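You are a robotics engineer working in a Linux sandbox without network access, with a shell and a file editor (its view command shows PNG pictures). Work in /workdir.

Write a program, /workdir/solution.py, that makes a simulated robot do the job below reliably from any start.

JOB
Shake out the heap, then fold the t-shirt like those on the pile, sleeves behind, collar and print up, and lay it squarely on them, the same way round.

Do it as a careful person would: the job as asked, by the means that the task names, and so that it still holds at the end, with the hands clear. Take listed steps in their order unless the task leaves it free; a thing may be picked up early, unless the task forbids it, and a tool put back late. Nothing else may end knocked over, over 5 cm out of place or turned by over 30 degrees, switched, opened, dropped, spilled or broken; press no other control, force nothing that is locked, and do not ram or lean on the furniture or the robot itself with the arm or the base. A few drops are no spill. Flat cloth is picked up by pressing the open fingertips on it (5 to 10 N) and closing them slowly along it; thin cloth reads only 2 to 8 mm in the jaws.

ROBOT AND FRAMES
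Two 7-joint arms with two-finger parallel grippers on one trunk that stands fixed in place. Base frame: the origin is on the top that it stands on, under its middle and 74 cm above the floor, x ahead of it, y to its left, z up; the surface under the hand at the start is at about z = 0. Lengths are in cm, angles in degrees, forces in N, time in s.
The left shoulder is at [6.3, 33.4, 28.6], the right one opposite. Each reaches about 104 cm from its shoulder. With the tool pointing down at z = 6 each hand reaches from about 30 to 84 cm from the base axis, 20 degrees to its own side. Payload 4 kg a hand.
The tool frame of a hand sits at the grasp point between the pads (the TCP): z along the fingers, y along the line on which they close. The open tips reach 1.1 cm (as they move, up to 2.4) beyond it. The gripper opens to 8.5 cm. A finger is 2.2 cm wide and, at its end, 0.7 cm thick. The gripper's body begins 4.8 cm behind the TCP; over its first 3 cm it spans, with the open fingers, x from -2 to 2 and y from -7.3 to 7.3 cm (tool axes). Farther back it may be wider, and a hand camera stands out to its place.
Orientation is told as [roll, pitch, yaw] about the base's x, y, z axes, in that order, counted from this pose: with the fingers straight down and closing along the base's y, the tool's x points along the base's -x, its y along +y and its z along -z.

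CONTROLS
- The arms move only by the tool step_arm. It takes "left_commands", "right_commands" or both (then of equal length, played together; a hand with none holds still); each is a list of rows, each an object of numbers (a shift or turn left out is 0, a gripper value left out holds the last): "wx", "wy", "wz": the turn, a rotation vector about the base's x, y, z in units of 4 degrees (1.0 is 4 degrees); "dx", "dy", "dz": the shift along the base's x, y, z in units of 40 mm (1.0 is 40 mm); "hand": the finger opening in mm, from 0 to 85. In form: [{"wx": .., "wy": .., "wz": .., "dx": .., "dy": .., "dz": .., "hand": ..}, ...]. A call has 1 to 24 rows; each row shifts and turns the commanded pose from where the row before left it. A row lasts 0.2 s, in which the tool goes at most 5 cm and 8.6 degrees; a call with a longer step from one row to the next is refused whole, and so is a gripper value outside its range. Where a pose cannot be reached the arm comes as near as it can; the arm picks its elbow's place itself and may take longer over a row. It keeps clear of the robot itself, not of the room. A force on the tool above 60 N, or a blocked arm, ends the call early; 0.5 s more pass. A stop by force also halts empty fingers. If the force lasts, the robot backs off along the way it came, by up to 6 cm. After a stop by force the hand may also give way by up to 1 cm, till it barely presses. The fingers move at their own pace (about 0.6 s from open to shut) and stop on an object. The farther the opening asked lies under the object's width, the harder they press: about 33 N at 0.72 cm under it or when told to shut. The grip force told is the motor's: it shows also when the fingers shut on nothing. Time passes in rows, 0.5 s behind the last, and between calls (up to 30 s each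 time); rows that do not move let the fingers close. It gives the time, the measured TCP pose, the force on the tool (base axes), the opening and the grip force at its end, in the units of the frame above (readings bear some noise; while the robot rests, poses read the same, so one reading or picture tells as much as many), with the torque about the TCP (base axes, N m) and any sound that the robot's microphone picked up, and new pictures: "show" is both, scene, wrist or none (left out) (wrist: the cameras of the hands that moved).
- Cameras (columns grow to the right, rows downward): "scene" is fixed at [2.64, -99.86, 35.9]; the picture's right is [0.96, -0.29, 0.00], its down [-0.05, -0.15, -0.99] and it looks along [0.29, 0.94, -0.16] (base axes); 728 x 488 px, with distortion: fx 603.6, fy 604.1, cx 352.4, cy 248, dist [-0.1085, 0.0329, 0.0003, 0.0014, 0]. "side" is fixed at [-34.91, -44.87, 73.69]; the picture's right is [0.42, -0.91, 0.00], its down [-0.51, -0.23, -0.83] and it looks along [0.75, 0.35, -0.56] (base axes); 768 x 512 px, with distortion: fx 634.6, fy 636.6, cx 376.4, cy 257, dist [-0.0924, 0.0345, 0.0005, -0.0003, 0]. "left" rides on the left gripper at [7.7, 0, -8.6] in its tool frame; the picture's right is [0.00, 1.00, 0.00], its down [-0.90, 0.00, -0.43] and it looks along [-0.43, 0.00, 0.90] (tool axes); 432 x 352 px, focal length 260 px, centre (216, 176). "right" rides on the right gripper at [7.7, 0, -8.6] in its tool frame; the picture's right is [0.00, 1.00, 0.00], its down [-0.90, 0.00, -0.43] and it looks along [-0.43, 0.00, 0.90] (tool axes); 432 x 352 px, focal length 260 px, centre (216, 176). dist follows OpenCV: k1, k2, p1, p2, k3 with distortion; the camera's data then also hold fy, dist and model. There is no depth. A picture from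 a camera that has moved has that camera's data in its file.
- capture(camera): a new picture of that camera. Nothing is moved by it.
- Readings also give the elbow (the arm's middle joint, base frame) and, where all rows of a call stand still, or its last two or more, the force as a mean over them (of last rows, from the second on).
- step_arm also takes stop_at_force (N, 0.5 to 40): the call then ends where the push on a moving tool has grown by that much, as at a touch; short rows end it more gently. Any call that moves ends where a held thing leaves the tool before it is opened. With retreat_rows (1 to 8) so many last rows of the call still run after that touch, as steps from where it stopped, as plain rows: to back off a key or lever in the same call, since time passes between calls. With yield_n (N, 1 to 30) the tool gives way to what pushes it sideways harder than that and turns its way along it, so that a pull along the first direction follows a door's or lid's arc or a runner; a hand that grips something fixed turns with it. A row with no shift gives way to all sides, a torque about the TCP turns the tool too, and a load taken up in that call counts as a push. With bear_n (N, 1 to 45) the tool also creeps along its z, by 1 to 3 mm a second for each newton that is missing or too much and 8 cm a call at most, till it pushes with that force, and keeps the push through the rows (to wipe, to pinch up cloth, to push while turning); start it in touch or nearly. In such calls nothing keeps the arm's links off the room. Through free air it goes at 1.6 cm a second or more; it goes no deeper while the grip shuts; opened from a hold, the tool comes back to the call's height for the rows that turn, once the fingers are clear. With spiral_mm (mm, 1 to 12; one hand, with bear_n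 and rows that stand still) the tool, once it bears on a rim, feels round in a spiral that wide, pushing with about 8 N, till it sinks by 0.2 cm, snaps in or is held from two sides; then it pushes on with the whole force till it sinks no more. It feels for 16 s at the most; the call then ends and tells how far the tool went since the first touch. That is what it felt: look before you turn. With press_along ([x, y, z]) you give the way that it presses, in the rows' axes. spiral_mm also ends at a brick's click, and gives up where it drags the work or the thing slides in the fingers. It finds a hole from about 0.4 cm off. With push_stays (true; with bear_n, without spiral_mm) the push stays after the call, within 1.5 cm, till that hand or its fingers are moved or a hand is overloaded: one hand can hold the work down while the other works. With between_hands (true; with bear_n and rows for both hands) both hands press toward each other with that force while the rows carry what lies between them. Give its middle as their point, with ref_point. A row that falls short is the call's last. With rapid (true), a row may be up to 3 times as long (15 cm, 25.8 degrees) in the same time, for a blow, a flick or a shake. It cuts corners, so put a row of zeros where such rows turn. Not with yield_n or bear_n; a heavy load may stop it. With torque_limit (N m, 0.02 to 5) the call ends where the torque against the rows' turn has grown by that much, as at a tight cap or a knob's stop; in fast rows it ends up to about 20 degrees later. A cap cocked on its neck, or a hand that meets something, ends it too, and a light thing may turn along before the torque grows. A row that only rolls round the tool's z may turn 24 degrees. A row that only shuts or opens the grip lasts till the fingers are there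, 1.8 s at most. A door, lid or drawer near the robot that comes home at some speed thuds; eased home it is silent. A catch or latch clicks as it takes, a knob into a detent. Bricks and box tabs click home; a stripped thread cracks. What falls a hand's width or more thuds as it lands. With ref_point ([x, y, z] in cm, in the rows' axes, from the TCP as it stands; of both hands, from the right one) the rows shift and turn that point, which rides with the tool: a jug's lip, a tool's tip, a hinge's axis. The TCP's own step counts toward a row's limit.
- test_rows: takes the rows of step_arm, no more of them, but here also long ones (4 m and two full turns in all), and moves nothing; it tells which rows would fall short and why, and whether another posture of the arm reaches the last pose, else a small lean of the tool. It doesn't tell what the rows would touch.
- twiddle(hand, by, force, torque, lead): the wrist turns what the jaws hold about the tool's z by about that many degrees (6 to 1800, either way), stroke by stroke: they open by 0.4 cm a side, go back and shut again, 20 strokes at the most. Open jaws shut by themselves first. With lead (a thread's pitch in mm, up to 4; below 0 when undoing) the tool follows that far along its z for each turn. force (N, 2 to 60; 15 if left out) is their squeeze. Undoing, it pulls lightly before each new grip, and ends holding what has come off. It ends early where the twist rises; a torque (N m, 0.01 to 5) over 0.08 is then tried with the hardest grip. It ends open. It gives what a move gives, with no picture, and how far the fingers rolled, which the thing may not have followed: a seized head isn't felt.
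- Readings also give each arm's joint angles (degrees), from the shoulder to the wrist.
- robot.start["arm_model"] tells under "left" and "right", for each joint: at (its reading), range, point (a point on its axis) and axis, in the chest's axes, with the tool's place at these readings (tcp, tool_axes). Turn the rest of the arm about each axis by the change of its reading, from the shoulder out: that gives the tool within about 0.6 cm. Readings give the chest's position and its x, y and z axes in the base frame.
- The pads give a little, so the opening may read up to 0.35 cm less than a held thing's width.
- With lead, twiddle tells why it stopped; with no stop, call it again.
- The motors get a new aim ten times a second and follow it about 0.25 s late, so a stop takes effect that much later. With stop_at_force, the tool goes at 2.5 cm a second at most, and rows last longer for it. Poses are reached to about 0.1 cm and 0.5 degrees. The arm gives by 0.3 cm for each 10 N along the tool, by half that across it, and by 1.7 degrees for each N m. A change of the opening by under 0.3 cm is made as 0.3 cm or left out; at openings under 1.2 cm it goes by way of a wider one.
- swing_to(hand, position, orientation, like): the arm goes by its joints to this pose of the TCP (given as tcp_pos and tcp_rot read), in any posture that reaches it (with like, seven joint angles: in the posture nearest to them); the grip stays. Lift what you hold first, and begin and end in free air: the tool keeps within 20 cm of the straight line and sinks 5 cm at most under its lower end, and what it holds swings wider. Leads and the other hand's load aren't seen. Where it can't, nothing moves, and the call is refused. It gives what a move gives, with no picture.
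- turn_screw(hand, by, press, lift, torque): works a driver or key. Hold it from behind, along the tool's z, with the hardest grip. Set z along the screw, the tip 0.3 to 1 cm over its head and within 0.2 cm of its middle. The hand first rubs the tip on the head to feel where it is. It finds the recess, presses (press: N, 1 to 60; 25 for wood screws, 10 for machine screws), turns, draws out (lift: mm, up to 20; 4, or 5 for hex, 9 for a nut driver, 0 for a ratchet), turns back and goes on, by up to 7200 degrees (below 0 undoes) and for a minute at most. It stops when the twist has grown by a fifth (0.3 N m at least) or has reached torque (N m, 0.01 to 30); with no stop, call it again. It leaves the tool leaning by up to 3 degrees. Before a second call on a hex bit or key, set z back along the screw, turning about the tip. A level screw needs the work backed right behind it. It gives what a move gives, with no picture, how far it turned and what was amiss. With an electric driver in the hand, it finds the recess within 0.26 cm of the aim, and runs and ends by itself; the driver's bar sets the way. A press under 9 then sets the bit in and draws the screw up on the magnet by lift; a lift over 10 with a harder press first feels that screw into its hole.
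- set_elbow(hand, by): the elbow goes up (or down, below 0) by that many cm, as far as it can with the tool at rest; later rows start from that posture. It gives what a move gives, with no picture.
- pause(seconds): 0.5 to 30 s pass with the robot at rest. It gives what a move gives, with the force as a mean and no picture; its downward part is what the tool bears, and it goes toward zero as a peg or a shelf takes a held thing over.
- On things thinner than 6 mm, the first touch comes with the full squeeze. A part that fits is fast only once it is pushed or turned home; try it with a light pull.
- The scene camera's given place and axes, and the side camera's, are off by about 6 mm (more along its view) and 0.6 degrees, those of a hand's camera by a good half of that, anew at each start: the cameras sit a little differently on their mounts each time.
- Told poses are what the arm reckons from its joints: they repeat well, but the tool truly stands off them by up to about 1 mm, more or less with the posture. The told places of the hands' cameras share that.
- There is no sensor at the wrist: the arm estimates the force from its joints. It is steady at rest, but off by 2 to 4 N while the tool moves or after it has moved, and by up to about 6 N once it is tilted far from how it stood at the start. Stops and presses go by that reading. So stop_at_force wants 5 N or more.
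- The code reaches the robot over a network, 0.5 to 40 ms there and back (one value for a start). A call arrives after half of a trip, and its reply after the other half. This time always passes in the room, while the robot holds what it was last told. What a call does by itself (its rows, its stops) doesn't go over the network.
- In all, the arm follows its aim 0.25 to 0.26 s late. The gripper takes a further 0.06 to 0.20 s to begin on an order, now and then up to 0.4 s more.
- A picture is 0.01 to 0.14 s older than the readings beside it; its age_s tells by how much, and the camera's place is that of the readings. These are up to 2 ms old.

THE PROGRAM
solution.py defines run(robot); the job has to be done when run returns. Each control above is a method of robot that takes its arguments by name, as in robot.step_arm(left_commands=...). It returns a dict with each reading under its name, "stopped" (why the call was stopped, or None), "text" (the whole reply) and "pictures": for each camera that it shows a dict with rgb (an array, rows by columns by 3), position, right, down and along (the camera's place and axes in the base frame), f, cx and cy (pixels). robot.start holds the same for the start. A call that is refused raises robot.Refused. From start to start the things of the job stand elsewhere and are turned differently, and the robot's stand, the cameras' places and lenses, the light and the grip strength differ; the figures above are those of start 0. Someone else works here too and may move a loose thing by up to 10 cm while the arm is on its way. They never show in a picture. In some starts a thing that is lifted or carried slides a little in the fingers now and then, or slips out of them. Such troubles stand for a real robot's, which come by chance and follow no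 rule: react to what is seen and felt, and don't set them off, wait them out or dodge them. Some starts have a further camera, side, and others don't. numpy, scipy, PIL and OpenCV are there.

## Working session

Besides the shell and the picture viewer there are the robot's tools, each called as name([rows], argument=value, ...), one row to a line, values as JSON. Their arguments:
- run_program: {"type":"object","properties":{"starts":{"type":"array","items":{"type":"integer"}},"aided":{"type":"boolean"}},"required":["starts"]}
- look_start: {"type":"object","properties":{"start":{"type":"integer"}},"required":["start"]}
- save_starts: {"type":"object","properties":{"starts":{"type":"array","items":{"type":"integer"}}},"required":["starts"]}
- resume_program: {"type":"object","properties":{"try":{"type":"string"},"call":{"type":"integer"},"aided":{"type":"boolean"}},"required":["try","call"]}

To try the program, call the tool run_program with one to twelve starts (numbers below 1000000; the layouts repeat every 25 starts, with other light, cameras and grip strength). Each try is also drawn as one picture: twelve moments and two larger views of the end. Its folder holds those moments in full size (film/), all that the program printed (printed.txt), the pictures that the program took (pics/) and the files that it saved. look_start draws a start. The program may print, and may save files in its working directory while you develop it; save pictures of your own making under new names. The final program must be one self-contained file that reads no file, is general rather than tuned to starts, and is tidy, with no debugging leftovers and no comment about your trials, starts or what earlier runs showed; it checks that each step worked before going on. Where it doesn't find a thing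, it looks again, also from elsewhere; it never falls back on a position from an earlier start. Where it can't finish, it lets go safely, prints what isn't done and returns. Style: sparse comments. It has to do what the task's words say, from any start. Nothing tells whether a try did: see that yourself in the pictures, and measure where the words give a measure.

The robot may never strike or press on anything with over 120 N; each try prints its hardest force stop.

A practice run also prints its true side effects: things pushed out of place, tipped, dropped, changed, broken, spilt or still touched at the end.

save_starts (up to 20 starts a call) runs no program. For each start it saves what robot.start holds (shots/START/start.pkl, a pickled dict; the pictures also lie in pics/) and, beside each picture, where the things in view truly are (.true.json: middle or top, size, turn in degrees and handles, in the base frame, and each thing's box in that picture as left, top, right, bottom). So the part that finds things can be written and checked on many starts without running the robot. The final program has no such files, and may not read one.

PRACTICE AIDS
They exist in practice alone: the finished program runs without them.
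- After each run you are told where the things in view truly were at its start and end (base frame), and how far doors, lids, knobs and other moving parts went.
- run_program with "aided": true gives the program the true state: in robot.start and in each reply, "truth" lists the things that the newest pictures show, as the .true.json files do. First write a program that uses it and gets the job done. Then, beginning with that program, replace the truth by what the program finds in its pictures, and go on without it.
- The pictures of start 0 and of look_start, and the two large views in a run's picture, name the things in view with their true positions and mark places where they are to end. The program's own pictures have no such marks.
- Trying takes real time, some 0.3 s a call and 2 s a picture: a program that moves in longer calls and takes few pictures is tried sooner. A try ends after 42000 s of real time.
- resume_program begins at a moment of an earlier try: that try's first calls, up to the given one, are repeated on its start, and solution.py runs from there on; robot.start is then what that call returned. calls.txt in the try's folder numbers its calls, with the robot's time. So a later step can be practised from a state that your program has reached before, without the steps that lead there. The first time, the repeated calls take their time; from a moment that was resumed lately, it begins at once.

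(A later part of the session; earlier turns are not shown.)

View /workdir/dev/a.png

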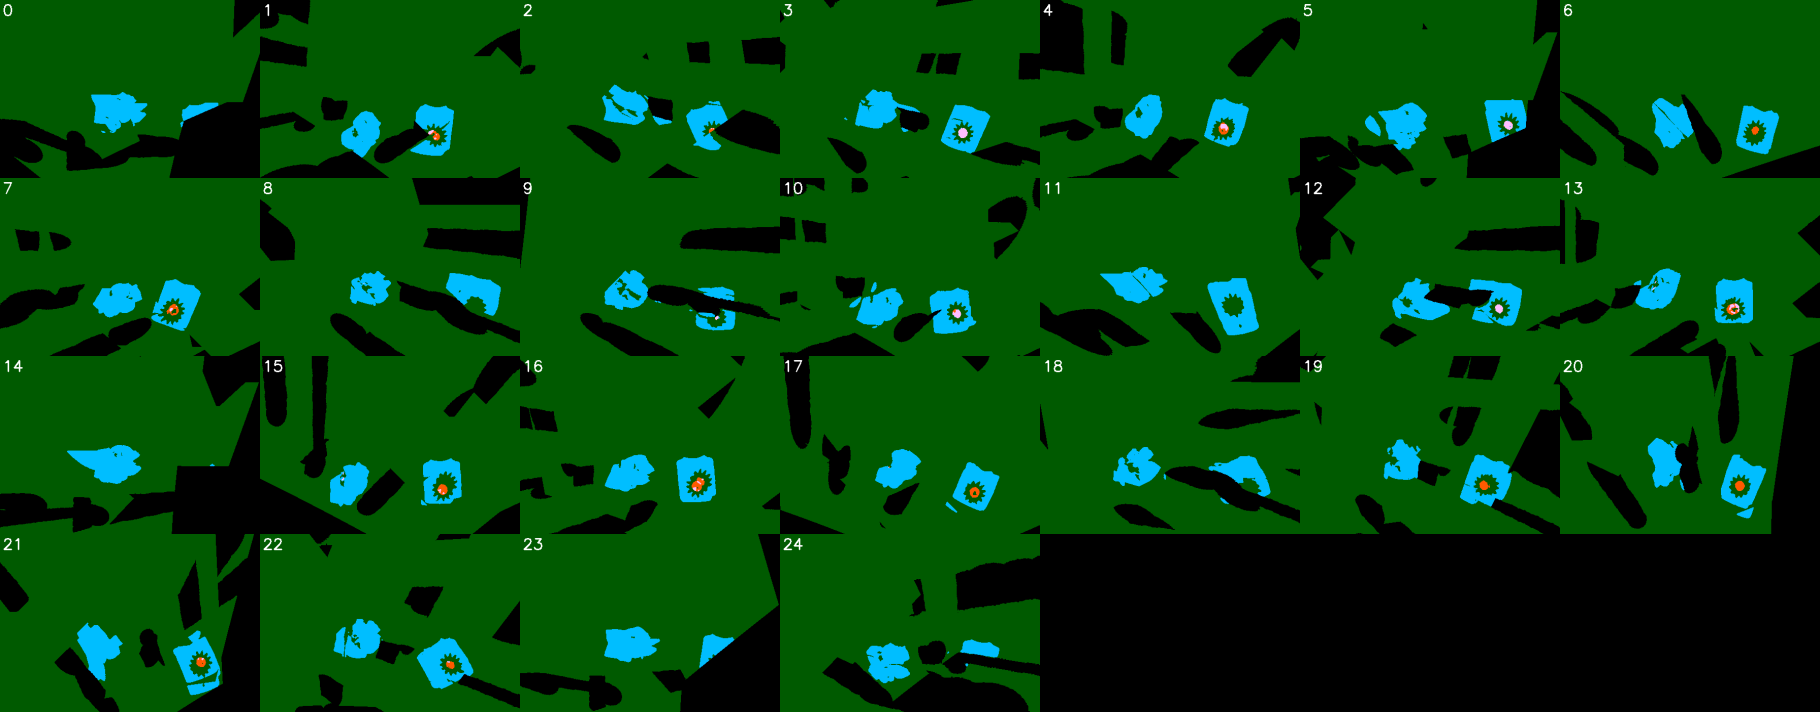

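```bash
cd /workdir && ls -la . src dev runs && cat build.sh && cat src/a_core.py
```

```text
.:
total 72
drwxr-xr-x  9 agent agent  4096 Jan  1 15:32 .
drwxr-xr-x 22 root  root   4096 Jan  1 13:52 ..
drwxr-xr-x  2 agent agent  4096 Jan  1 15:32 __pycache__
-rwxr-xr-x  1 agent agent   117 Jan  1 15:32 build.sh
drwxr-xr-x  2 agent agent  4096 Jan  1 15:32 dev
drwxr-xr-x  2 agent agent  4096 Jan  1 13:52 pics
drwxr-xr-x 12 agent agent  4096 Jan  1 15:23 runs
drwxr-xr-x 30 agent agent  4096 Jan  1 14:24 shots
-rw-r--r--  1 agent agent 31416 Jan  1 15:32 solution.py
drwxr-xr-x  2 agent agent  4096 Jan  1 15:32 src
drwxr-xr-x  3 agent agent  4096 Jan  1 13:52 start0

dev:
total 3236
drwxr-xr-x 2 agent agent    4096 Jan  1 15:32 .
drwxr-xr-x 9 agent agent    4096 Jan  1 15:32 ..
-rw-r--r-- 1 agent agent  145313 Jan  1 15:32 a.png
-rw-r--r-- 1 agent agent 3098506 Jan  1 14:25 b.png
-rw-r--r-- 1 agent agent     564 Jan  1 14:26 e1.py
-rw-r--r-- 1 agent agent     908 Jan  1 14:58 e2.py
-rw-r--r-- 1 agent agent    1758 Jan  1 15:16 e3.py
-rw-r--r-- 1 agent agent     307 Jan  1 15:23 e4.py
-rw-r--r-- 1 agent agent     531 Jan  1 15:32 e5.py
-rw-r--r-- 1 agent agent    1585 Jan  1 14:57 kin0.py
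-rw-r--r-- 1 agent agent     652 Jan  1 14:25 layouts.py
-rw-r--r-- 1 agent agent    2654 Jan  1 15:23 lib0.py
-rw-r--r-- 1 agent agent     766 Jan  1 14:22 mont.py
-rw-r--r-- 1 agent agent    1631 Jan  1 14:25 ortho.py
-rw-r--r-- 1 agent agent    1050 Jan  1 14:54 ov.py
-rw-r--r-- 1 agent agent     781 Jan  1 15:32 t.py
-rw-r--r-- 1 agent agent    2047 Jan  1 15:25 tablefit.py
-rw-r--r-- 1 agent agent    1774 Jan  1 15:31 tables.pkl

runs:
total 48
drwxr-xr-x 12 agent agent 4096 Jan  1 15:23 .
drwxr-xr-x  9 agent agent 4096 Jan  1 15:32 ..
drwxr-xr-x  3 agent agent 4096 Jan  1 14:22 002_start1
drwxr-xr-x  4 agent agent 4096 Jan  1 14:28 004_start0
drwxr-xr-x  4 agent agent 4096 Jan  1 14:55 005_start0
drwxr-xr-x  4 agent agent 4096 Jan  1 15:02 006_start0
drwxr-xr-x  4 agent agent 4096 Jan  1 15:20 007_start0
drwxr-xr-x  4 agent agent 4096 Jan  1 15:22 007_start25
drwxr-xr-x  4 agent agent 4096 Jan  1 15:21 007_start50
drwxr-xr-x  4 agent agent 4096 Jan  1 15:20 007_start75
drwxr-xr-x  4 agent agent 4096 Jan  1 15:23 008_start0
drwxr-xr-x  4 agent agent 4096 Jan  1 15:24 009_start0

src:
total 52
drwxr-xr-x 2 agent agent 4096 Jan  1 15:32 .
drwxr-xr-x 9 agent agent 4096 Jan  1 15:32 ..
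-rw-r--r-- 1 agent agent 9402 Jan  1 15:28 a_core.py
-rw-r--r-- 1 agent agent 5480 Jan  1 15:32 b_motion.py
-rw-r--r-- 1 agent agent 9871 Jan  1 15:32 c_vision.py
-rw-r--r-- 1 agent agent 4104 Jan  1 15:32 d_look.py
-rw-r--r-- 1 agent agent 2028 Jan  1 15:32 z_dev.py
#!/bin/bash
cd /workdir; cat src/[a-y]_*.py src/z_dev.py "$@" > solution.py; python3 -m py_compile solution.py; date
"""Shake out a t-shirt, fold it and lay it on the pile. Lengths in cm, angles in degrees, base frame."""
import itertools

import cv2
import numpy as np
from scipy import ndimage
from scipy.spatial.transform import Rotation

HANDS = ("left", "right")
OTHER = {"left": "right", "right": "left"}
UP = np.array([0.0, 0.0, 1.0])
DOWN_POSE = np.diag([-1.0, 1.0, -1.0])
CAMERA_AT = np.array([7.7, 0.0, -8.6])
CAMERA_TILT = 25.5
CEILING = 78.5  # underside of the wall cupboard, less a margin
TABLE_SIZE = (80.0, 120.0)


class Trouble(Exception):
    """A step did not work; look again and choose anew."""


# ---------------------------------------------------------------- geometry

def unit(v):
    v = np.asarray(v, float)
    return v / max(np.linalg.norm(v), 1e-9)


def heading(angle):
    return np.array([np.cos(np.radians(angle)), np.sin(np.radians(angle))])


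def bearing(v):
    return float(np.degrees(np.arctan2(v[1], v[0])))


def wrap(angle):
    return (angle + 180.0) % 360.0 - 180.0


def across(v):
    return np.array([-v[1], v[0]])


def at(xy, z):
    return np.array([xy[0], xy[1], z], float)


def about(axis, angle):
    """Rotation matrices about axis 1 (y) or 2 (z) for an array of angles in radians."""
    i, j = ((2, 0), (0, 1))[axis - 1]
    m = np.zeros(np.shape(angle) + (3, 3))
    m[..., axis, axis] = 1
    m[..., i, i] = m[..., j, j] = np.cos(angle)
    m[..., j, i] = np.sin(angle)
    m[..., i, j] = -m[..., j, i]
    return m


def pose(xy, z, yaw, lean=(0.0, 0.0)):
    """A hand pose: the TCP, the bearing of the camera's side, and how far the hand leans toward x and y."""
    return np.array([xy[0], xy[1], z, yaw, lean[0], lean[1]], float)


def tool_axes(poses):
    poses = np.atleast_2d(poses)
    tip = np.stack([-poses[:, 5], poses[:, 4], 0 * poses[:, 4]], 1)
    return (Rotation.from_rotvec(tip, degrees=True).as_matrix()
            @ about(2, np.radians(poses[:, 3])) @ np.diag([1.0, -1.0, -1.0]))


def poses_of(points, axes):
    back = -axes[:, :, 2]
    slope = np.hypot(back[:, 0], back[:, 1])
    lean = back[:, :2] * (np.degrees(np.arctan2(slope, back[:, 2])) / np.maximum(slope, 1e-9))[:, None]
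    upright = Rotation.from_rotvec(np.c_[lean[:, 1], -lean[:, 0], 0 * slope], degrees=True).as_matrix() @ axes
    yaw = np.degrees(np.unwrap(np.arctan2(upright[:, 1, 0], upright[:, 0, 0])))
    return np.c_[points, yaw, lean]


def in_rows(ways, step=4.8, turn=8.2):
    """Cuts ways (hand -> equally many poses) into equally many steps, each short enough for a row."""
    ways = {h: np.asarray(w, float) for h, w in ways.items()}
    cost = 1e-6
    for way in ways.values():
        d = np.diff(way, axis=0)
        spin = np.linalg.norm(d[:, 3:], axis=1)
        cost = np.maximum(cost, np.maximum(np.linalg.norm(d[:, :3], axis=1) / step, spin / turn))
    knots = np.r_[0, np.cumsum(cost)]
    t = np.linspace(0, knots[-1], int(np.ceil(knots[-1])) + 1)
    return {h: np.stack([np.interp(t, knots, c) for c in w.T], 1) for h, w in ways.items()}


def from_segment(points, a, b):
    a, b = np.asarray(a, float), np.asarray(b, float)
    t = np.clip((points - a) @ (b - a) / ((b - a) @ (b - a)), 0, 1)
    return np.linalg.norm(points - a - t[..., None] * (b - a), axis=-1)


class Frame:
    """A place and a bearing on the table; u runs along the bearing, v to its left."""

    def __init__(self, centre, angle):
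        self.centre, self.angle = np.array(centre[:2], float), float(angle)
        self.u, self.v = heading(angle), heading(angle + 90)

    def world(self, uv):
        return self.centre + np.asarray(uv, float) @ np.array([self.u, self.v])

    def local(self, xy):
        return (np.asarray(xy, float)[..., :2] - self.centre) @ np.array([self.u, self.v]).T


class Table(Frame):
    """u points at the wall; the origin is the far left corner."""

    def from_wall(self, points):
        return -self.local(points)[..., 0]

    def inside(self, points):
        uv = self.local(points)
        return np.minimum(-uv, uv + TABLE_SIZE).min(-1)


# ---------------------------------------------------------------- the arms

class Arm:
    """Elbow-up kinematics of one arm and a model of its bulk as balls."""

    HAND = np.array([[0, 0, -31, 5], [0, 0, -25, 4.6], [0, 0, -19, 4.2], [0, 0, -14, 4.2], [0, 0, -9, 4.2],
                     [7.7, 0, -9, 2.2], [5.5, 2.6, -14, 2.6], [5.5, -2.6, -14, 2.6], [-5, 0, -9, 2.2],
                     [0, 4.6, -6, 2.4], [0, -4.6, -6, 2.4], [0, 1.5, -1, 1.6], [0, -1.5, -1, 1.6]], float)
    UPPER, FORE = np.array([0.3, 0.55, 0.8, 1.0]), np.array([0.25, 0.5, 0.75])
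    RADII = np.r_[5.5, 5.5, 6, 6.5, 5.5, 5, 4.6, HAND[:, 3]]
    LIMITS = np.array([[-170, -120, 5, -170, -114, -168], [170, 120, 143.5, 170, 114, 168]], float)

    def __init__(self, start, hand):
        model = start["arm_model"][hand]
        points = np.array(model["point"]) + start["chest position"]
        self.shoulder = at(points[0], points[1][2])
        self.upper = np.linalg.norm(points[3] - points[1])
        self.fore = np.linalg.norm(points[5] - points[3])
        self.tool = np.linalg.norm(np.array(model["tcp"]) - model["point"][5])

    def joints(self, poses):
        """Swing, shoulder, elbow and the three wrist angles, with the axes of the tool."""
        poses = np.atleast_2d(poses)
        axes = tool_axes(poses)
        v = poses[:, :3] - self.tool * axes[:, :, 2] - self.shoulder
        swing = np.arctan2(v[:, 1], v[:, 0])
        bend = ((v ** 2).sum(1) - self.upper ** 2 - self.fore ** 2) / (2 * self.upper * self.fore)
        elbow = np.arccos(np.clip(bend, -1, 1))
        lift = (np.arctan2(np.hypot(v[:, 0], v[:, 1]), v[:, 2])
                - np.arctan2(self.fore * np.sin(elbow), self.upper + self.fore * np.cos(elbow)))
        m = np.swapaxes(about(2, swing) @ about(1, lift + elbow), 1, 2) @ axes * [-1, -1, 1]
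        s = np.where(m[:, 0, 2] < 0, -1, 1)
        wrist = (np.arctan2(s * m[:, 1, 2], s * m[:, 0, 2]), s * np.arccos(np.clip(m[:, 2, 2], -1, 1)),
                 np.arctan2(s * m[:, 2, 1], -s * m[:, 2, 0]))
        return np.degrees(np.stack([swing, lift, elbow, *wrist], 1)), axes

    def poses(self, q):
        q = np.radians(q)
        upper = about(2, q[:, 0]) @ about(1, q[:, 1])
        fore = upper @ about(1, q[:, 2])
        axes = fore @ about(2, q[:, 3]) @ about(1, q[:, 4]) @ about(2, q[:, 5]) * [-1, -1, 1]
        tcp = self.shoulder + self.upper * upper[:, :, 2] + self.fore * fore[:, :, 2] + self.tool * axes[:, :, 2]
        return poses_of(tcp, axes)

    def body(self, poses):
        """The balls' centres and the joints' slack, counted so that it compares with a clearance in cm."""
        poses = np.atleast_2d(poses)
        q, axes = self.joints(poses)
        r = np.radians(q)
        elbow = self.shoulder + self.upper * (about(2, r[:, 0]) @ about(1, r[:, 1]))[:, :, 2]
        hand = poses[:, None, :3] + np.einsum("nij,kj->nki", axes, self.HAND[:, :3])
        upper = self.shoulder + self.UPPER[:, None] * (elbow - self.shoulder)[:, None]
        fore = elbow[:, None] + self.FORE[:, None] * (hand[:, 0] - elbow)[:, None]
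        slack = np.minimum(q - self.LIMITS[0], self.LIMITS[1] - q).min(1) * 0.6
        stretch = self.upper + self.fore - 1.0 - np.linalg.norm(hand[:, 0] - self.shoulder, axis=1)
        return np.concatenate([upper, fore, hand], 1), np.minimum(slack, stretch), q


class Room:
    """Knows how much room the arms have."""

    FIXED = [((0, 0, 11), (-15.5, 0, 72), 2.0), ((-15.5, 0, 72), (-15.5, 0, 110), 3.0),
             ((-8, 0, 10.5), (5, 0, 10.5), 3.0), ((0, 0, 0), (0, 0, 4), 4.8)]
    GAP = 2.5

    def __init__(self, start, table):
        self.arms = {h: Arm(start, h) for h in HANDS}
        self.table = table
        self.pile = None

    def alone(self, hand, poses):
        """The room to spare at each pose, without regard to the other arm; also the balls and joints."""
        balls, spare, q = self.arms[hand].body(poses)
        radii = Arm.RADII
        gaps = [self.table.from_wall(balls) - radii - self.GAP, 3 * (CEILING - balls[..., 2] - radii)]
        gaps += [from_segment(balls, a, b) - r - radii - self.GAP for a, b, r in self.FIXED]
        for h, arm in self.arms.items():
            gap = from_segment(balls, at(arm.shoulder, 0), arm.shoulder) - 6.0 - radii - self.GAP
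            gaps.append(np.where(np.arange(len(radii)) < (8 if h == hand else 0), 99, gap))
        low = 3 * (balls[..., 2] - radii - 0.5)
        gaps.append(np.where(radii > 2, low, 99))
        beyond = self.table.local(balls)[..., 1] + TABLE_SIZE[1] - radii
        gaps.append(beyond + 5)
        return np.minimum(spare, np.min(gaps, axis=(0, 2))), balls, q

    def apart(self, a, b):
        gap = np.linalg.norm(a[:, :, None] - b[:, None], axis=-1) - Arm.RADII[:, None] - Arm.RADII
        return gap.min((1, 2)) - self.GAP

    def spare(self, ways, moving=True):
        """The least room along ways (hand -> poses, or one pose for a hand at rest)."""
        least, balls = 99.0, []
        for hand, way in ways.items():
            room, b, q = self.alone(hand, way)
            balls.append(b)
            if len(room) > 1 or not moving:
                least = min(least, room.min())
            if moving and len(q) > 1 and np.abs(np.diff(q, axis=0)).max() > 45:
                return -50.0
        return min(least, self.apart(*balls).min()) if len(balls) == 2 else least
```

```bash
cd /workdir && cat src/b_motion.py src/c_vision.py
```

```text
class Rig:
    """Moves the arms and keeps their newest readings."""

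    def __init__(self, robot, room):
        self.robot, self.room, self.state = robot, room, robot.start
        self.random = np.random.default_rng(0)

    def now(self, hand):
        axes = Rotation.from_euler("xyz", self.state[hand + "_tcp_rot"], degrees=True).as_matrix() @ DOWN_POSE
        return poses_of(np.array([self.state[hand + "_tcp_pos"]]), axes[None])[0]

    def width(self, hand):
        return self.state[hand + "_width"]

    def picture(self, camera):
        return self.robot.capture(camera=camera)["pictures"][camera]

    def settle(self):
        self.state = self.robot.pause(seconds=0.5)

    def play(self, rows, **options):
        count = len(next(iter(rows.values())))
        size = int(np.ceil(count / np.ceil(count / 24)))
        for i in range(0, count, size):
            self.state = self.robot.step_arm(**{h + "_commands": r[i:i + size] for h, r in rows.items()}, **options)
            if self.state["stopped"]:
                return False
        return True

    @staticmethod
    def rows(way, opening=None):
        axes = tool_axes(way)
        turns = Rotation.from_matrix(axes[1:] @ np.swapaxes(axes[:-1], 1, 2)).as_rotvec(degrees=True)
        steps = np.c_[np.diff(way[:, :3], axis=0), turns] / 4
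        rows = [dict(zip(("dx", "dy", "dz", "wx", "wy", "wz"), map(float, s))) for s in steps]
        if opening is not None:
            rows[0]["hand"] = opening
        return rows

    def from_here(self, hand, way):
        way = np.atleast_2d(np.array(way, float))
        here = self.now(hand)
        here[3] = way[0, 3] + wrap(here[3] - way[0, 3])
        return np.vstack([here, way])

    def follow(self, ways, step=4.8, opening=None, **options):
        """Leads the hands along their ways together and checks that they got there."""
        ways = in_rows({h: self.from_here(h, w) for h, w in ways.items()}, step)
        if not self.play({h: self.rows(w, opening) for h, w in ways.items()}, **options):
            raise Trouble(self.state["stopped"])
        for hand, way in ways.items():
            if np.linalg.norm(self.now(hand)[:3] - way[-1, :3]) > 1.5:
                raise Trouble(f"the {hand} hand fell short")

    def route(self, hand, start, goal, other, floor=16.0, tries=150):
        """A free way for one hand while the other rests, or None."""
        arm = self.room.arms[hand]
        ends = [start, goal]
        raised = [p + [0, 0, max(floor - p[2], 0), 0, 0, 0] for p in ends]
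        q = arm.joints(np.array(raised))[0]
        need = min(0.0, self.room.spare({hand: start, OTHER[hand]: other}, False) - 0.3)
        found = []
        for attempt in range(tries):
            knots = q
            if attempt:
                share = np.sort(self.random.uniform(0.1, 0.9, 1 + attempt % 2))[:, None]
                spread = np.array([30, 20, 25, 0, 15, 50]) * (0.3 + attempt / tries)
                via = q[0] + share * (q[1] - q[0]) + self.random.normal(size=(len(share), 6)) * spread
                knots = np.vstack([q[0], np.clip(via, Arm.LIMITS[0] + 3, Arm.LIMITS[1] - 3), q[1]])
            middle = arm.poses(np.vstack([np.linspace(a, b, 16) for a, b in zip(knots, knots[1:])]))
            way = np.vstack([start, middle, goal])
            way[:, 3] = np.unwrap(way[:, 3], period=360)
            if middle[:, 2].min() < min(floor, raised[0][2], raised[1][2]) - 4:
                continue
            way = in_rows({hand: way})[hand]
            room = self.room.spare({hand: way, OTHER[hand]: other})
            if room >= need:
                found.append((min(room, 3.0) - 0.1 * len(way), attempt, way))
                if room > 1.5 or len(found) > 8:
                    break
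        return max(found)[2] if found else None

    def travel(self, goals, opening=None):
        """Takes empty hands to their goals, one after the other."""
        for detour in (False, True):
            for order in itertools.permutations(goals):
                legs = [(h, self.rest(h)) for h in HANDS] * detour + [(h, goals[h]) for h in order]
                for legs in (legs, legs[1::-1] + legs[2:])[:1 + detour]:
                    place, ways = {h: self.now(h) for h in HANDS}, []
                    for hand, goal in legs:
                        ways.append(self.route(hand, place[hand], goal, place[OTHER[hand]]))
                        place[hand] = goal
                        if ways[-1] is None:
                            break
                    else:
                        for (hand, _), way in zip(legs, ways):
                            self.follow({hand: way[1:]}, opening=opening)
                            self.raise_elbow(hand)
                        return
        raise Trouble("no free way for the arms")

    def raise_elbow(self, hand):
        wanted = self.room.arms[hand].body(self.now(hand))[0][0, 3]
        if np.linalg.norm(wanted - self.state[hand + "_elbow"]) > 3.0:
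            self.state = self.robot.set_elbow(hand=hand, by=15)

    def rest(self, hand):
        """A pose beside the working place, clear of the wall and of the other arm."""
        base = self.room.arms[hand].shoulder[:2]
        outward = 1 if hand == "left" else -1
        poses = np.array([pose(base + 30 * heading(a * outward), 30, a * outward) for a in range(45, -50, -5)])
        room = self.room.alone(hand, poses)[0]
        return poses[np.argmax(room >= min(3.0, room.max()))]


# ---------------------------------------------------------------- pictures

def rays(pic, points):
    d = np.asarray(points, float) - pic["position"]
    depth = d @ pic["along"]
    near = np.maximum(depth, 1e-3)
    return d @ pic["right"] / near, d @ pic["down"] / near, depth


def project(pic, points):
    x, y, depth = rays(pic, points)
    r2 = x * x + y * y
    hidden = (depth < 1) | (r2 > 1.5)
    if "dist" in pic:
        k1, k2, p1, p2, k3 = pic["dist"]
        gain = 1 + k1 * r2 + k2 * r2 ** 2 + k3 * r2 ** 3
        x, y = (x * gain + 2 * p1 * x * y + p2 * (r2 + 2 * x * x),
                y * gain + p1 * (r2 + 2 * y * y) + 2 * p2 * x * y)
    u, v = pic["cx"] + pic["f"] * x, pic["cy"] + pic.get("fy", pic["f"]) * y
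    return np.where(hidden, -9, u).astype("f4"), np.where(hidden, -9, v).astype("f4")


def sample(pic, image, points):
    """The image's values at a grid of points; NaN where they are out of view."""
    u, v = project(pic, points)
    return cv2.remap(image, u, v, cv2.INTER_LINEAR, borderMode=cv2.BORDER_CONSTANT, borderValue=[np.nan] * 4)


def logs(rgb, blur=0.7):
    return np.log(cv2.GaussianBlur(rgb.astype("f4"), (0, 0), blur) + 6)


def tealness(lg):
    return np.minimum(lg[..., 1], lg[..., 2] + 0.12) - lg[..., 0] - 1.5 * np.maximum(lg[..., 2] - lg[..., 1] - 0.15, 0)


def yellowness(lg):
    return (lg[..., 0] + lg[..., 1]) / 2 - lg[..., 2]


def blocked(pic, room, poses, own=None):
    """Where the robot itself is in the picture."""
    height, width = pic["rgb"].shape[:2]
    mask = np.zeros((height, width), "u1")
    rods = list(Room.FIXED) + [(at(a.shoulder, 0), a.shoulder, 5.0) for a in room.arms.values()]
    balls = [(c, r) for a, b, r in rods for c in np.linspace(a, b, int(np.linalg.norm(np.subtract(a, b)) / r) + 2)]
    for hand, p in poses.items():
        body = list(zip(room.arms[hand].body(p)[0][0], Arm.RADII + 1.0))
        balls += body[:3] if hand == own else body
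    for centre, radius in balls:
        depth = rays(pic, centre)[2]
        u, v = project(pic, centre)
        if depth > radius and u != -9:
            reach = np.linalg.norm(centre - pic["position"])
            cv2.circle(mask, (int(u), int(v)), int(pic["f"] * radius * reach / depth ** 2), 1, -1)
    if own:
        y, x = (np.mgrid[:height, :width] - np.array([pic["cy"], pic["cx"]])[:, None, None]) / pic["f"]
        mask |= ((y > 0.09 + np.clip(np.abs(x) - 0.5, 0, 0.2)) & (np.abs(x) > 0.28)) | (y > 0.5)
    return mask > 0


def find_table(pics):
    """Fits the table's outline: it is grey, and the wall and the floor around it are warmer in colour."""
    images = []
    for pic in pics:
        lg = logs(pic["rgb"], 0.9)
        lg[(tealness(lg) > 0.15) | (lg.max(-1) < np.log(40))] = np.nan
        images.append(lg[..., 0] - lg[..., 2] + 0.25 * lg[..., 1])
        images.append(lg[..., 0] - lg[..., 2])

    def steps(angle, wall, side, lengthwise, far):
        frame = Frame((0, 0), angle)
        grid = np.stack(np.meshgrid(wall, side, indexing="ij"), -1)
        points = np.dstack([frame.world(grid), np.zeros(grid.shape[:2])])
        total = 0
        for pic, image in zip(pics, images[(0 if far else 1)::2]):
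            seen = sample(pic, image, points)
            seen = seen if lengthwise else seen.T
            total = total + np.nan_to_num(np.clip(seen[2:] - seen[:-2], -0.15, 0.15))
        return np.pad(total, ((1, 1), (0, 0)))

    grid = np.arange(-130.0, 130.5)
    depth, length = (int(s) for s in TABLE_SIZE)
    best = (-np.inf,)
    for angle in np.arange(-75, 76, 1.5):
        ends = np.cumsum(ndimage.maximum_filter1d(steps(angle, grid, grid, True, False), 1, 0), 1)
        sides = np.cumsum(steps(angle, grid, grid, False, False), 1)
        u, v = np.meshgrid(np.arange(150, 130 + depth), np.arange(135, 125 + length), indexing="ij")
        edges = [ends[u, v] - ends[u, v - length], ends[u - depth, v - length] - ends[u - depth, v],
                 sides[v, u] - sides[v, u - depth], sides[v - length, u - depth] - sides[v - length, u]]
        score = sum(ndimage.uniform_filter(np.sign(e) * np.abs(e) ** 0.8, 3) for e in edges)
        i = np.unravel_index(score.argmax(), score.shape)
        best = max(best, (score[i], angle, grid[u[i]], grid[v[i]]))
    _, rough, wall, side = best
    offsets = wall + np.arange(-6, 6, 0.4)
    fits = []
    for angle in rough + np.arange(-2.5, 2.6, 0.5):
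        score = steps(angle, offsets, side - np.arange(2, length - 2), True, True).sum(1)
        fits.append((score.max(), angle, offsets[score.argmax()]))
    _, angle, wall = max(fits)
    return Table(Frame((0, 0), angle).world([wall, side]), angle)


class View:
    """A picture with its colours set against the table's grey: where cloth is, and where the print."""

    def __init__(self, pic, room, poses, own=None):
        self.pic = pic
        hidden = blocked(pic, room, poses, own)
        lg = logs(pic["rgb"], 0.5)
        grid = np.stack(np.meshgrid(*(-np.arange(3, s - 2, 1.5) for s in TABLE_SIZE)), -1)
        grey = sample(pic, np.where((hidden | (tealness(lg) > 0.15))[..., None], np.nan, lg),
                      np.dstack([room.table.world(grid), np.zeros(grid.shape[:2])])).reshape(-1, 3)
        grey = grey[np.isfinite(grey[:, 0])]
        if len(grey) > 40:
            lg = lg - np.median(grey - grey.mean(1, keepdims=True), axis=0).astype("f4")
        teal = tealness(lg)
        level = np.median(teal[teal > 0.3]) if (teal > 0.3).sum() > 50 else 0.6
        teal = np.clip(teal / np.clip(0.75 * level, 0.35, 0.6), 0, 1)
        lit = lg.max(-1) > np.log(26)
        sun = (yellowness(lg) > 0.85) & (lg[..., 0] > np.log(70)) & ndimage.binary_dilation(teal > 0.5, iterations=22)
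        rim = ndimage.binary_closing((teal > 0.5) | sun, iterations=3) & ndimage.binary_dilation(sun, iterations=4)
        self.layers = np.dstack([np.maximum(teal * lit, rim), sun, lg[..., 1]]).astype("f4")
        self.layers[hidden] = np.nan


class Chart:
    """What the views agree on, seen from above at the height z."""

    CELL = 0.25

    def __init__(self, views, table, z=0.4):
        self.table, self.views = table, views
        grid = np.stack(np.meshgrid(*(-np.arange(-4, s + 4, self.CELL) for s in TABLE_SIZE), indexing="ij"), -1)
        self.xy = table.world(grid)
        points = np.dstack([self.xy, np.full(grid.shape[:2], z)])
        self.layers = np.array([sample(v.pic, v.layers, points) for v in views])
        known = np.isfinite(self.layers[..., 0])
        self.count = known.sum(0)
        self.on_table = table.inside(self.xy) > 0
        cloth = np.where(known, self.layers[..., 0], 1).min(0) > 0.5
        self.cloth = ndimage.binary_opening(cloth & (self.count > 0), iterations=1)
        self.sun = np.nan_to_num(self.layers[..., 1]).max(0) > 0.5

    def cells(self, xy):
        return (4 - self.table.local(xy)) / self.CELL

    def place(self, cells):
        return self.table.world(4 - np.asarray(cells, float) * self.CELL)

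    def read(self, image, xy):
        cells = self.cells(xy)
        return ndimage.map_coordinates(image.astype("f4"), np.moveaxis(cells, -1, 0), order=1, mode="nearest")

    def blobs(self, mask, least):
        """The connected parts of at least so many square cm, largest first."""
        labels, count = ndimage.label(mask)
        areas = np.bincount(labels.ravel())[1:] * self.CELL ** 2
        return [labels == i + 1 for i in np.argsort(-areas) if areas[i] >= least]

    def middle(self, mask):
        return self.xy[mask].mean(0)

    def area(self, mask):
        return mask.sum() * self.CELL ** 2


class Pile(Frame):
    """The top shirt of the pile; u points at its collar."""

    def __init__(self, centre, angle, length, width, top):
        super().__init__(centre, angle)
        self.length, self.width, self.top = length, width, top

    def distance(self, xy):
        """How far points are outside the pile and its board."""
        out = np.abs(self.local(xy)) - [self.length / 2 + 3, self.width / 2 + 3]
        return np.linalg.norm(np.maximum(out, 0), axis=-1) + np.minimum(out.max(-1), 0)


def box_of(points, rough):
    """The rectangle that fits the points, with its u within 30 degrees of the rough bearing."""
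    fits = []
    for angle in rough + np.arange(-30, 30, 0.5):
        uv = Frame((0, 0), angle).local(points)
        low, high = np.percentile(uv, [1.5, 98.5], axis=0)
        fits.append((np.prod(high - low), angle))
    frame = Frame((0, 0), min(fits)[1])
    low, high = np.percentile(frame.local(points), [0.3, 99.7], axis=0)
    return Frame(frame.world((low + high) / 2), frame.angle), high - low


def read_pile(views, table, near):
    """Measures a folded shirt with its print up from two or more views, or gives None."""
    lines = []
    for view in views:
        chart = Chart([view], table, 4.0)
        suns = chart.blobs(ndimage.binary_opening(chart.sun & chart.cloth, iterations=5), 8)
        suns = [m for m in map(chart.middle, suns) if np.linalg.norm(m - near) < 16]
        if suns:
            lines.append((np.array(view.pic["position"]), unit(at(suns[0], 4.0) - view.pic["position"])))
    if len(lines) < 2:
        return None
    flat = [np.eye(3) - np.outer(d, d) for _, d in lines]
    sun = np.linalg.lstsq(sum(flat), sum(f @ p for f, (p, _) in zip(flat, lines)), rcond=None)[0]
    chart = Chart(views, table, sun[2] - 0.4)
    tops = [b for b in chart.blobs(ndimage.binary_fill_holes(chart.cloth), 200) if chart.read(b, sun[None])[0] > 0.5]
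    if not tops:
        return None
    top = ndimage.binary_opening(tops[0], iterations=4)
    box, (length, width) = box_of(chart.xy[top], bearing(chart.middle(top) - sun[:2]))
    if not (15 < width < 26 and 18 < length < 30 and chart.area(top) > 0.8 * length * width):
        return None
    return Pile(box.centre, box.angle, length, width, sun[2])
```

```bash
cd /workdir && cat src/d_look.py src/z_dev.py dev/e5.py dev/mont.py dev/ov.py dev/layouts.py
```

```text
class Eyes:
    """Takes the hand cameras to where they see something."""

    AIM = unit([-0.22, 0.0, 1.0])  # a line of sight in the tool frame that the fingers are well clear of

    def __init__(self, rig):
        self.rig, self.room = rig, rig.room

    def view(self, camera):
        poses = {h: self.rig.now(h) for h in HANDS}
        return View(self.rig.picture(camera), self.room, poses, camera if camera in HANDS else None)

    def stations(self, hand, target, height, slant):
        """Poses that look at the target, those first whose line of sight has the slant asked for."""
        options = np.array(list(itertools.product(range(0, 360, 20), range(-36, 37, 6), range(-36, 37, 6), (0, 7, 14))))
        poses = np.c_[np.zeros((len(options), 3)), options[:, :3]]
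        axes = tool_axes(poses)
        sight = axes @ self.AIM
        poses[:, :3] = target + sight * ((height - options[:, 3] - target[2]) / sight[:, 2])[:, None] - axes @ CAMERA_AT
        cost = 60 * np.linalg.norm(sight[:, :2] - slant, axis=1) + 0.6 * options[:, 3]
        near = np.argsort(cost)[:2500]
        poses, cost = poses[near], cost[near]
        room, _, q = self.room.alone(hand, poses)
        present = self.room.arms[hand].joints(self.rig.now(hand))[0]
        cost += 0.02 * np.abs(q - present).max(1) + 0.08 * np.abs(q[:, 3]) + 2 * np.maximum(3 - room, 0)
        order = [i for i in np.argsort(cost) if room[i] > 0.5 and abs(q[i, 3]) < 60]
        return [(cost[i], hand, poses[i]) for i in order[:40:8]]

    def look_at(self, target, height=54.0, slant=(0.0, 0.0), hands=HANDS):
        options = sorted((s for h in hands for s in self.stations(h, target, height, slant)), key=lambda s: s[0])
        for _, hand, station in options:
            goals = {OTHER[hand]: self.rig.rest(OTHER[hand]), hand: station}
            if np.linalg.norm(self.rig.now(OTHER[hand])[:3] - goals[OTHER[hand]][:3]) < 3:
                del goals[OTHER[hand]]
            try:
                self.rig.travel(goals, opening=85)
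            except Trouble:
                continue
            self.rig.settle()
            return self.view(hand)
        raise Trouble("no place to look from")

    def pile_at(self, near):
        """Looks at a place from three sides and measures the pile, if it is there."""
        hand = min(HANDS, key=lambda h: np.linalg.norm(near - self.room.arms[h].shoulder[:2]))
        out = unit(near - self.room.arms[hand].shoulder[:2])
        views = [self.look_at(at(near, 4), 48, hands=[hand])]
        chart = Chart(views, self.room.table, 4.0)
        parts = [b for b in chart.blobs(chart.cloth, 60) if np.linalg.norm(chart.middle(b) - near) < 20]
        if not parts or chart.area(parts[0] & chart.sun) < 15:
            return None
        near = chart.middle(parts[0])
        views += [self.look_at(at(near, 4), 42, s * across(out), [hand]) for s in (-0.3, 0.3)]
        return read_pile(views, self.room.table, near)

    def find_pile(self, views):
        """Tries the teal things that the views show, then the parts of the table that they don't."""
        table, tried = self.room.table, []
        for _ in range(10):
            chart = Chart(views, table, 3.0)
            parts = sorted(chart.blobs(chart.cloth & chart.on_table, 30), key=lambda b: -(b & chart.sun).sum())
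            places = [chart.middle(b) for b in parts]
            unseen = ndimage.distance_transform_edt((chart.count == 0) & chart.on_table) * chart.CELL
            if unseen.max() > 4:
                places.append(chart.place(np.unravel_index(unseen.argmax(), unseen.shape)))
            places += [table.world([-u, -v]) for v in (100, 60, 20) for u in (60, 25)]
            near = next((p for p in places if all(np.linalg.norm(p - t) > 10 for t in tried)), None)
            if near is None:
                break
            tried.append(near)
            try:
                pile = self.pile_at(near)
            except Trouble:
                continue
            if pile:
                return pile
            views = views + [self.view(h) for h in HANDS]
        return None


# ---- development only
import os, sys, time, pickle, traceback
INRUN = 'runs' in os.getcwd()
LOG = open('log.txt', 'w', buffering=1) if INRUN else sys.stdout
START = int(os.getcwd().split('start')[-1].split('_')[0]) if INRUN and 'start' in os.getcwd() else 0
T0 = time.time()
np.set_printoptions(precision=1, suppress=True, linewidth=200)
def log(*a): LOG.write(' '.join(map(str, a)) + '\n')
class Spy:
    def __init__(s, robot): s.r = robot; s.start = robot.start; s.Refused = robot.Refused; s.n = 0; s.truth = {}; s.note(robot.start)
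    def note(s, r):
        for t in r.get('truth') or []:
            if 'own_corners' in t: s.truth = t
    def __getattr__(s, name):
        def call(**kw):
            r = getattr(s.r, name)(**kw); s.n += 1; s.note(r)
            who = [f.name for f in traceback.extract_stack()[:-1] if f.name not in ('play', 'follow', 'call', '<module>')][-3:]
            if 'left_tcp_pos' in r and name != 'capture':
                n = max([len(v) for v in kw.values() if isinstance(v, list)] + [0])
                hs = [h for h in HANDS if h + '_commands' in kw or kw.get('hand') == h]
                log(f"#{s.n} [{time.time()-T0:.0f}s t={r['t']:.1f}] {name}/{n} {'>'.join(who)} {r['stopped'] or ''} " + ' | '.join(
                    f"{h[0]} {np.round(r[h+'_tcp_pos'],1).tolist()} F{r[h+'_force']} w{r[h+'_width']}/{r[h+'_finger_force']} q{np.round(r[h+'_joint angles']).astype(int).tolist()}" for h in hs))
            else: log(f"#{s.n} {name} {kw.get('camera','')} {'>'.join(who)}")
            return r
        return call
def dump(name, obj): pickle.dump(obj, open(name + '.pkl', 'wb'))
_View_init = View.__init__
VIEWS = []
def _view_init(self, pic, room, poses, own=None):
    _View_init(self, pic, room, poses, own)
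    self.id = len(VIEWS); VIEWS.append(1)
    if INRUN:
        q = {k: v for k, v in pic.items() if k != 'rgb'}
        dump(f'v{self.id:03d}', (q, cv2.imencode('.png', pic['rgb'])[1], poses, own, (room.table.centre, room.table.angle)))
View.__init__ = _view_init
def run(robot):
    robot=Spy(robot)
    table=find_table(list(robot.start['pictures'].values()))
    room=Room(robot.start,table);rig=Rig(robot,room);eyes=Eyes(rig)
    poses={h:rig.now(h) for h in HANDS}
    views=[View(p,room,poses,c if c in HANDS else None) for c,p in robot.start['pictures'].items()]
    pile=eyes.find_pile(views)
    log('PILE',pile and (pile.centre,pile.angle,pile.length,pile.width,pile.top))
    dump('layout',(table.centre,table.angle,pile and (pile.centre,pile.angle,pile.length,pile.width,pile.top)))
import sys,cv2,numpy as np
def mont(files,out,cols,w):
    ims=[]
    for f in files:
        im=cv2.imread(f) if isinstance(f,str) else f
        h=int(im.shape[0]*w/im.shape[1])
        im=cv2.resize(im,(w,h),interpolation=cv2.INTER_AREA if w<im.shape[1] else cv2.INTER_CUBIC)
        if isinstance(f,str): cv2.putText(im,'/'.join(f.split('/')[-3:]).replace('pics/',''),(3,12),0,0.4,(0,255,255),1)
        ims.append(im)
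    H=max(i.shape[0] for i in ims)
    ims=[np.pad(i,((0,H-i.shape[0]),(0,0),(0,0))) for i in ims]
    while len(ims)%cols: ims.append(np.zeros_like(ims[0]))
    cv2.imwrite(out,np.vstack([np.hstack(ims[i:i+cols]) for i in range(0,len(ims),cols)]))
if __name__=='__main__':
    mont(sys.argv[4:],sys.argv[1],int(sys.argv[2]),int(sys.argv[3]))
import sys,pickle,cv2,numpy as np,json
sys.path.insert(0,'/workdir/dev')
from ortho import ortho
def load(f):
    if f.endswith('.pkl'): return pickle.load(open(f,'rb'))[0]
    p=json.load(open(f[:-4]+'.json')); p['rgb']=cv2.imread(f)[...,::-1].copy(); return p
def view(f,z,x0,x1,y0,y1,s,step=5,pts=()):
    p=load(f)
    im=ortho(p,z,x0,x1,y0,y1,s)[...,::-1].copy()
    ov=im.copy()
    for x in range(int(np.ceil(x0/step))*step,int(x1)+1,step):
        cv2.line(ov,(0,int((x1-x)*s)),(9999,int((x1-x)*s)),(0,0,0),1); cv2.putText(im,str(x),(0,int((x1-x)*s)),0,.4,(0,0,255),1)
    for y in range(int(np.ceil(y0/step))*step,int(y1)+1,step):
        cv2.line(ov,(int((y1-y)*s),0),(int((y1-y)*s),9999),(0,0,0),1); cv2.putText(im,str(y),(int((y1-y)*s),12),0,.4,(0,0,255),1)
    im=cv2.addWeighted(im,.8,ov,.2,0)
    for q in pts: cv2.circle(im,(int((y1-q[1])*s),int((x1-q[0])*s)),4,(255,0,255),2)
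    return im
if __name__=='__main__':
    a=sys.argv
    cv2.imwrite('/workdir/dev/a.png',view(a[1],*map(float,a[2:8]),pts=eval(a[8]) if len(a)>8 else ()))
import json,glob,pickle,numpy as np
for i in list(range(27))+[50]:
    th={}
    for f in glob.glob(f'shots/{i}/pics/*.true.json'):
        for t in json.load(open(f))['things']:
            th[(t['name'],t['centre'][2])]=t
    s=pickle.load(open(f'shots/{i}/start.pkl','rb'))
    o=f'{i:2d} '
    for k,t in sorted(th.items()):
        if 'rump' in k[0]:
            d=np.array(t['neck'])-t['centre']
            o+=f"| heap {t['centre']} a{np.degrees(np.arctan2(d[1],d[0])):.0f} top {t['top_z']} open {t['lies_open']}"
        else: o+=f"| {k[0][:5]} {t['centre']} {t['yaw']} "
    print(o, list(s['pictures']), s['left_tcp_pos'],s['right_tcp_pos'])
```

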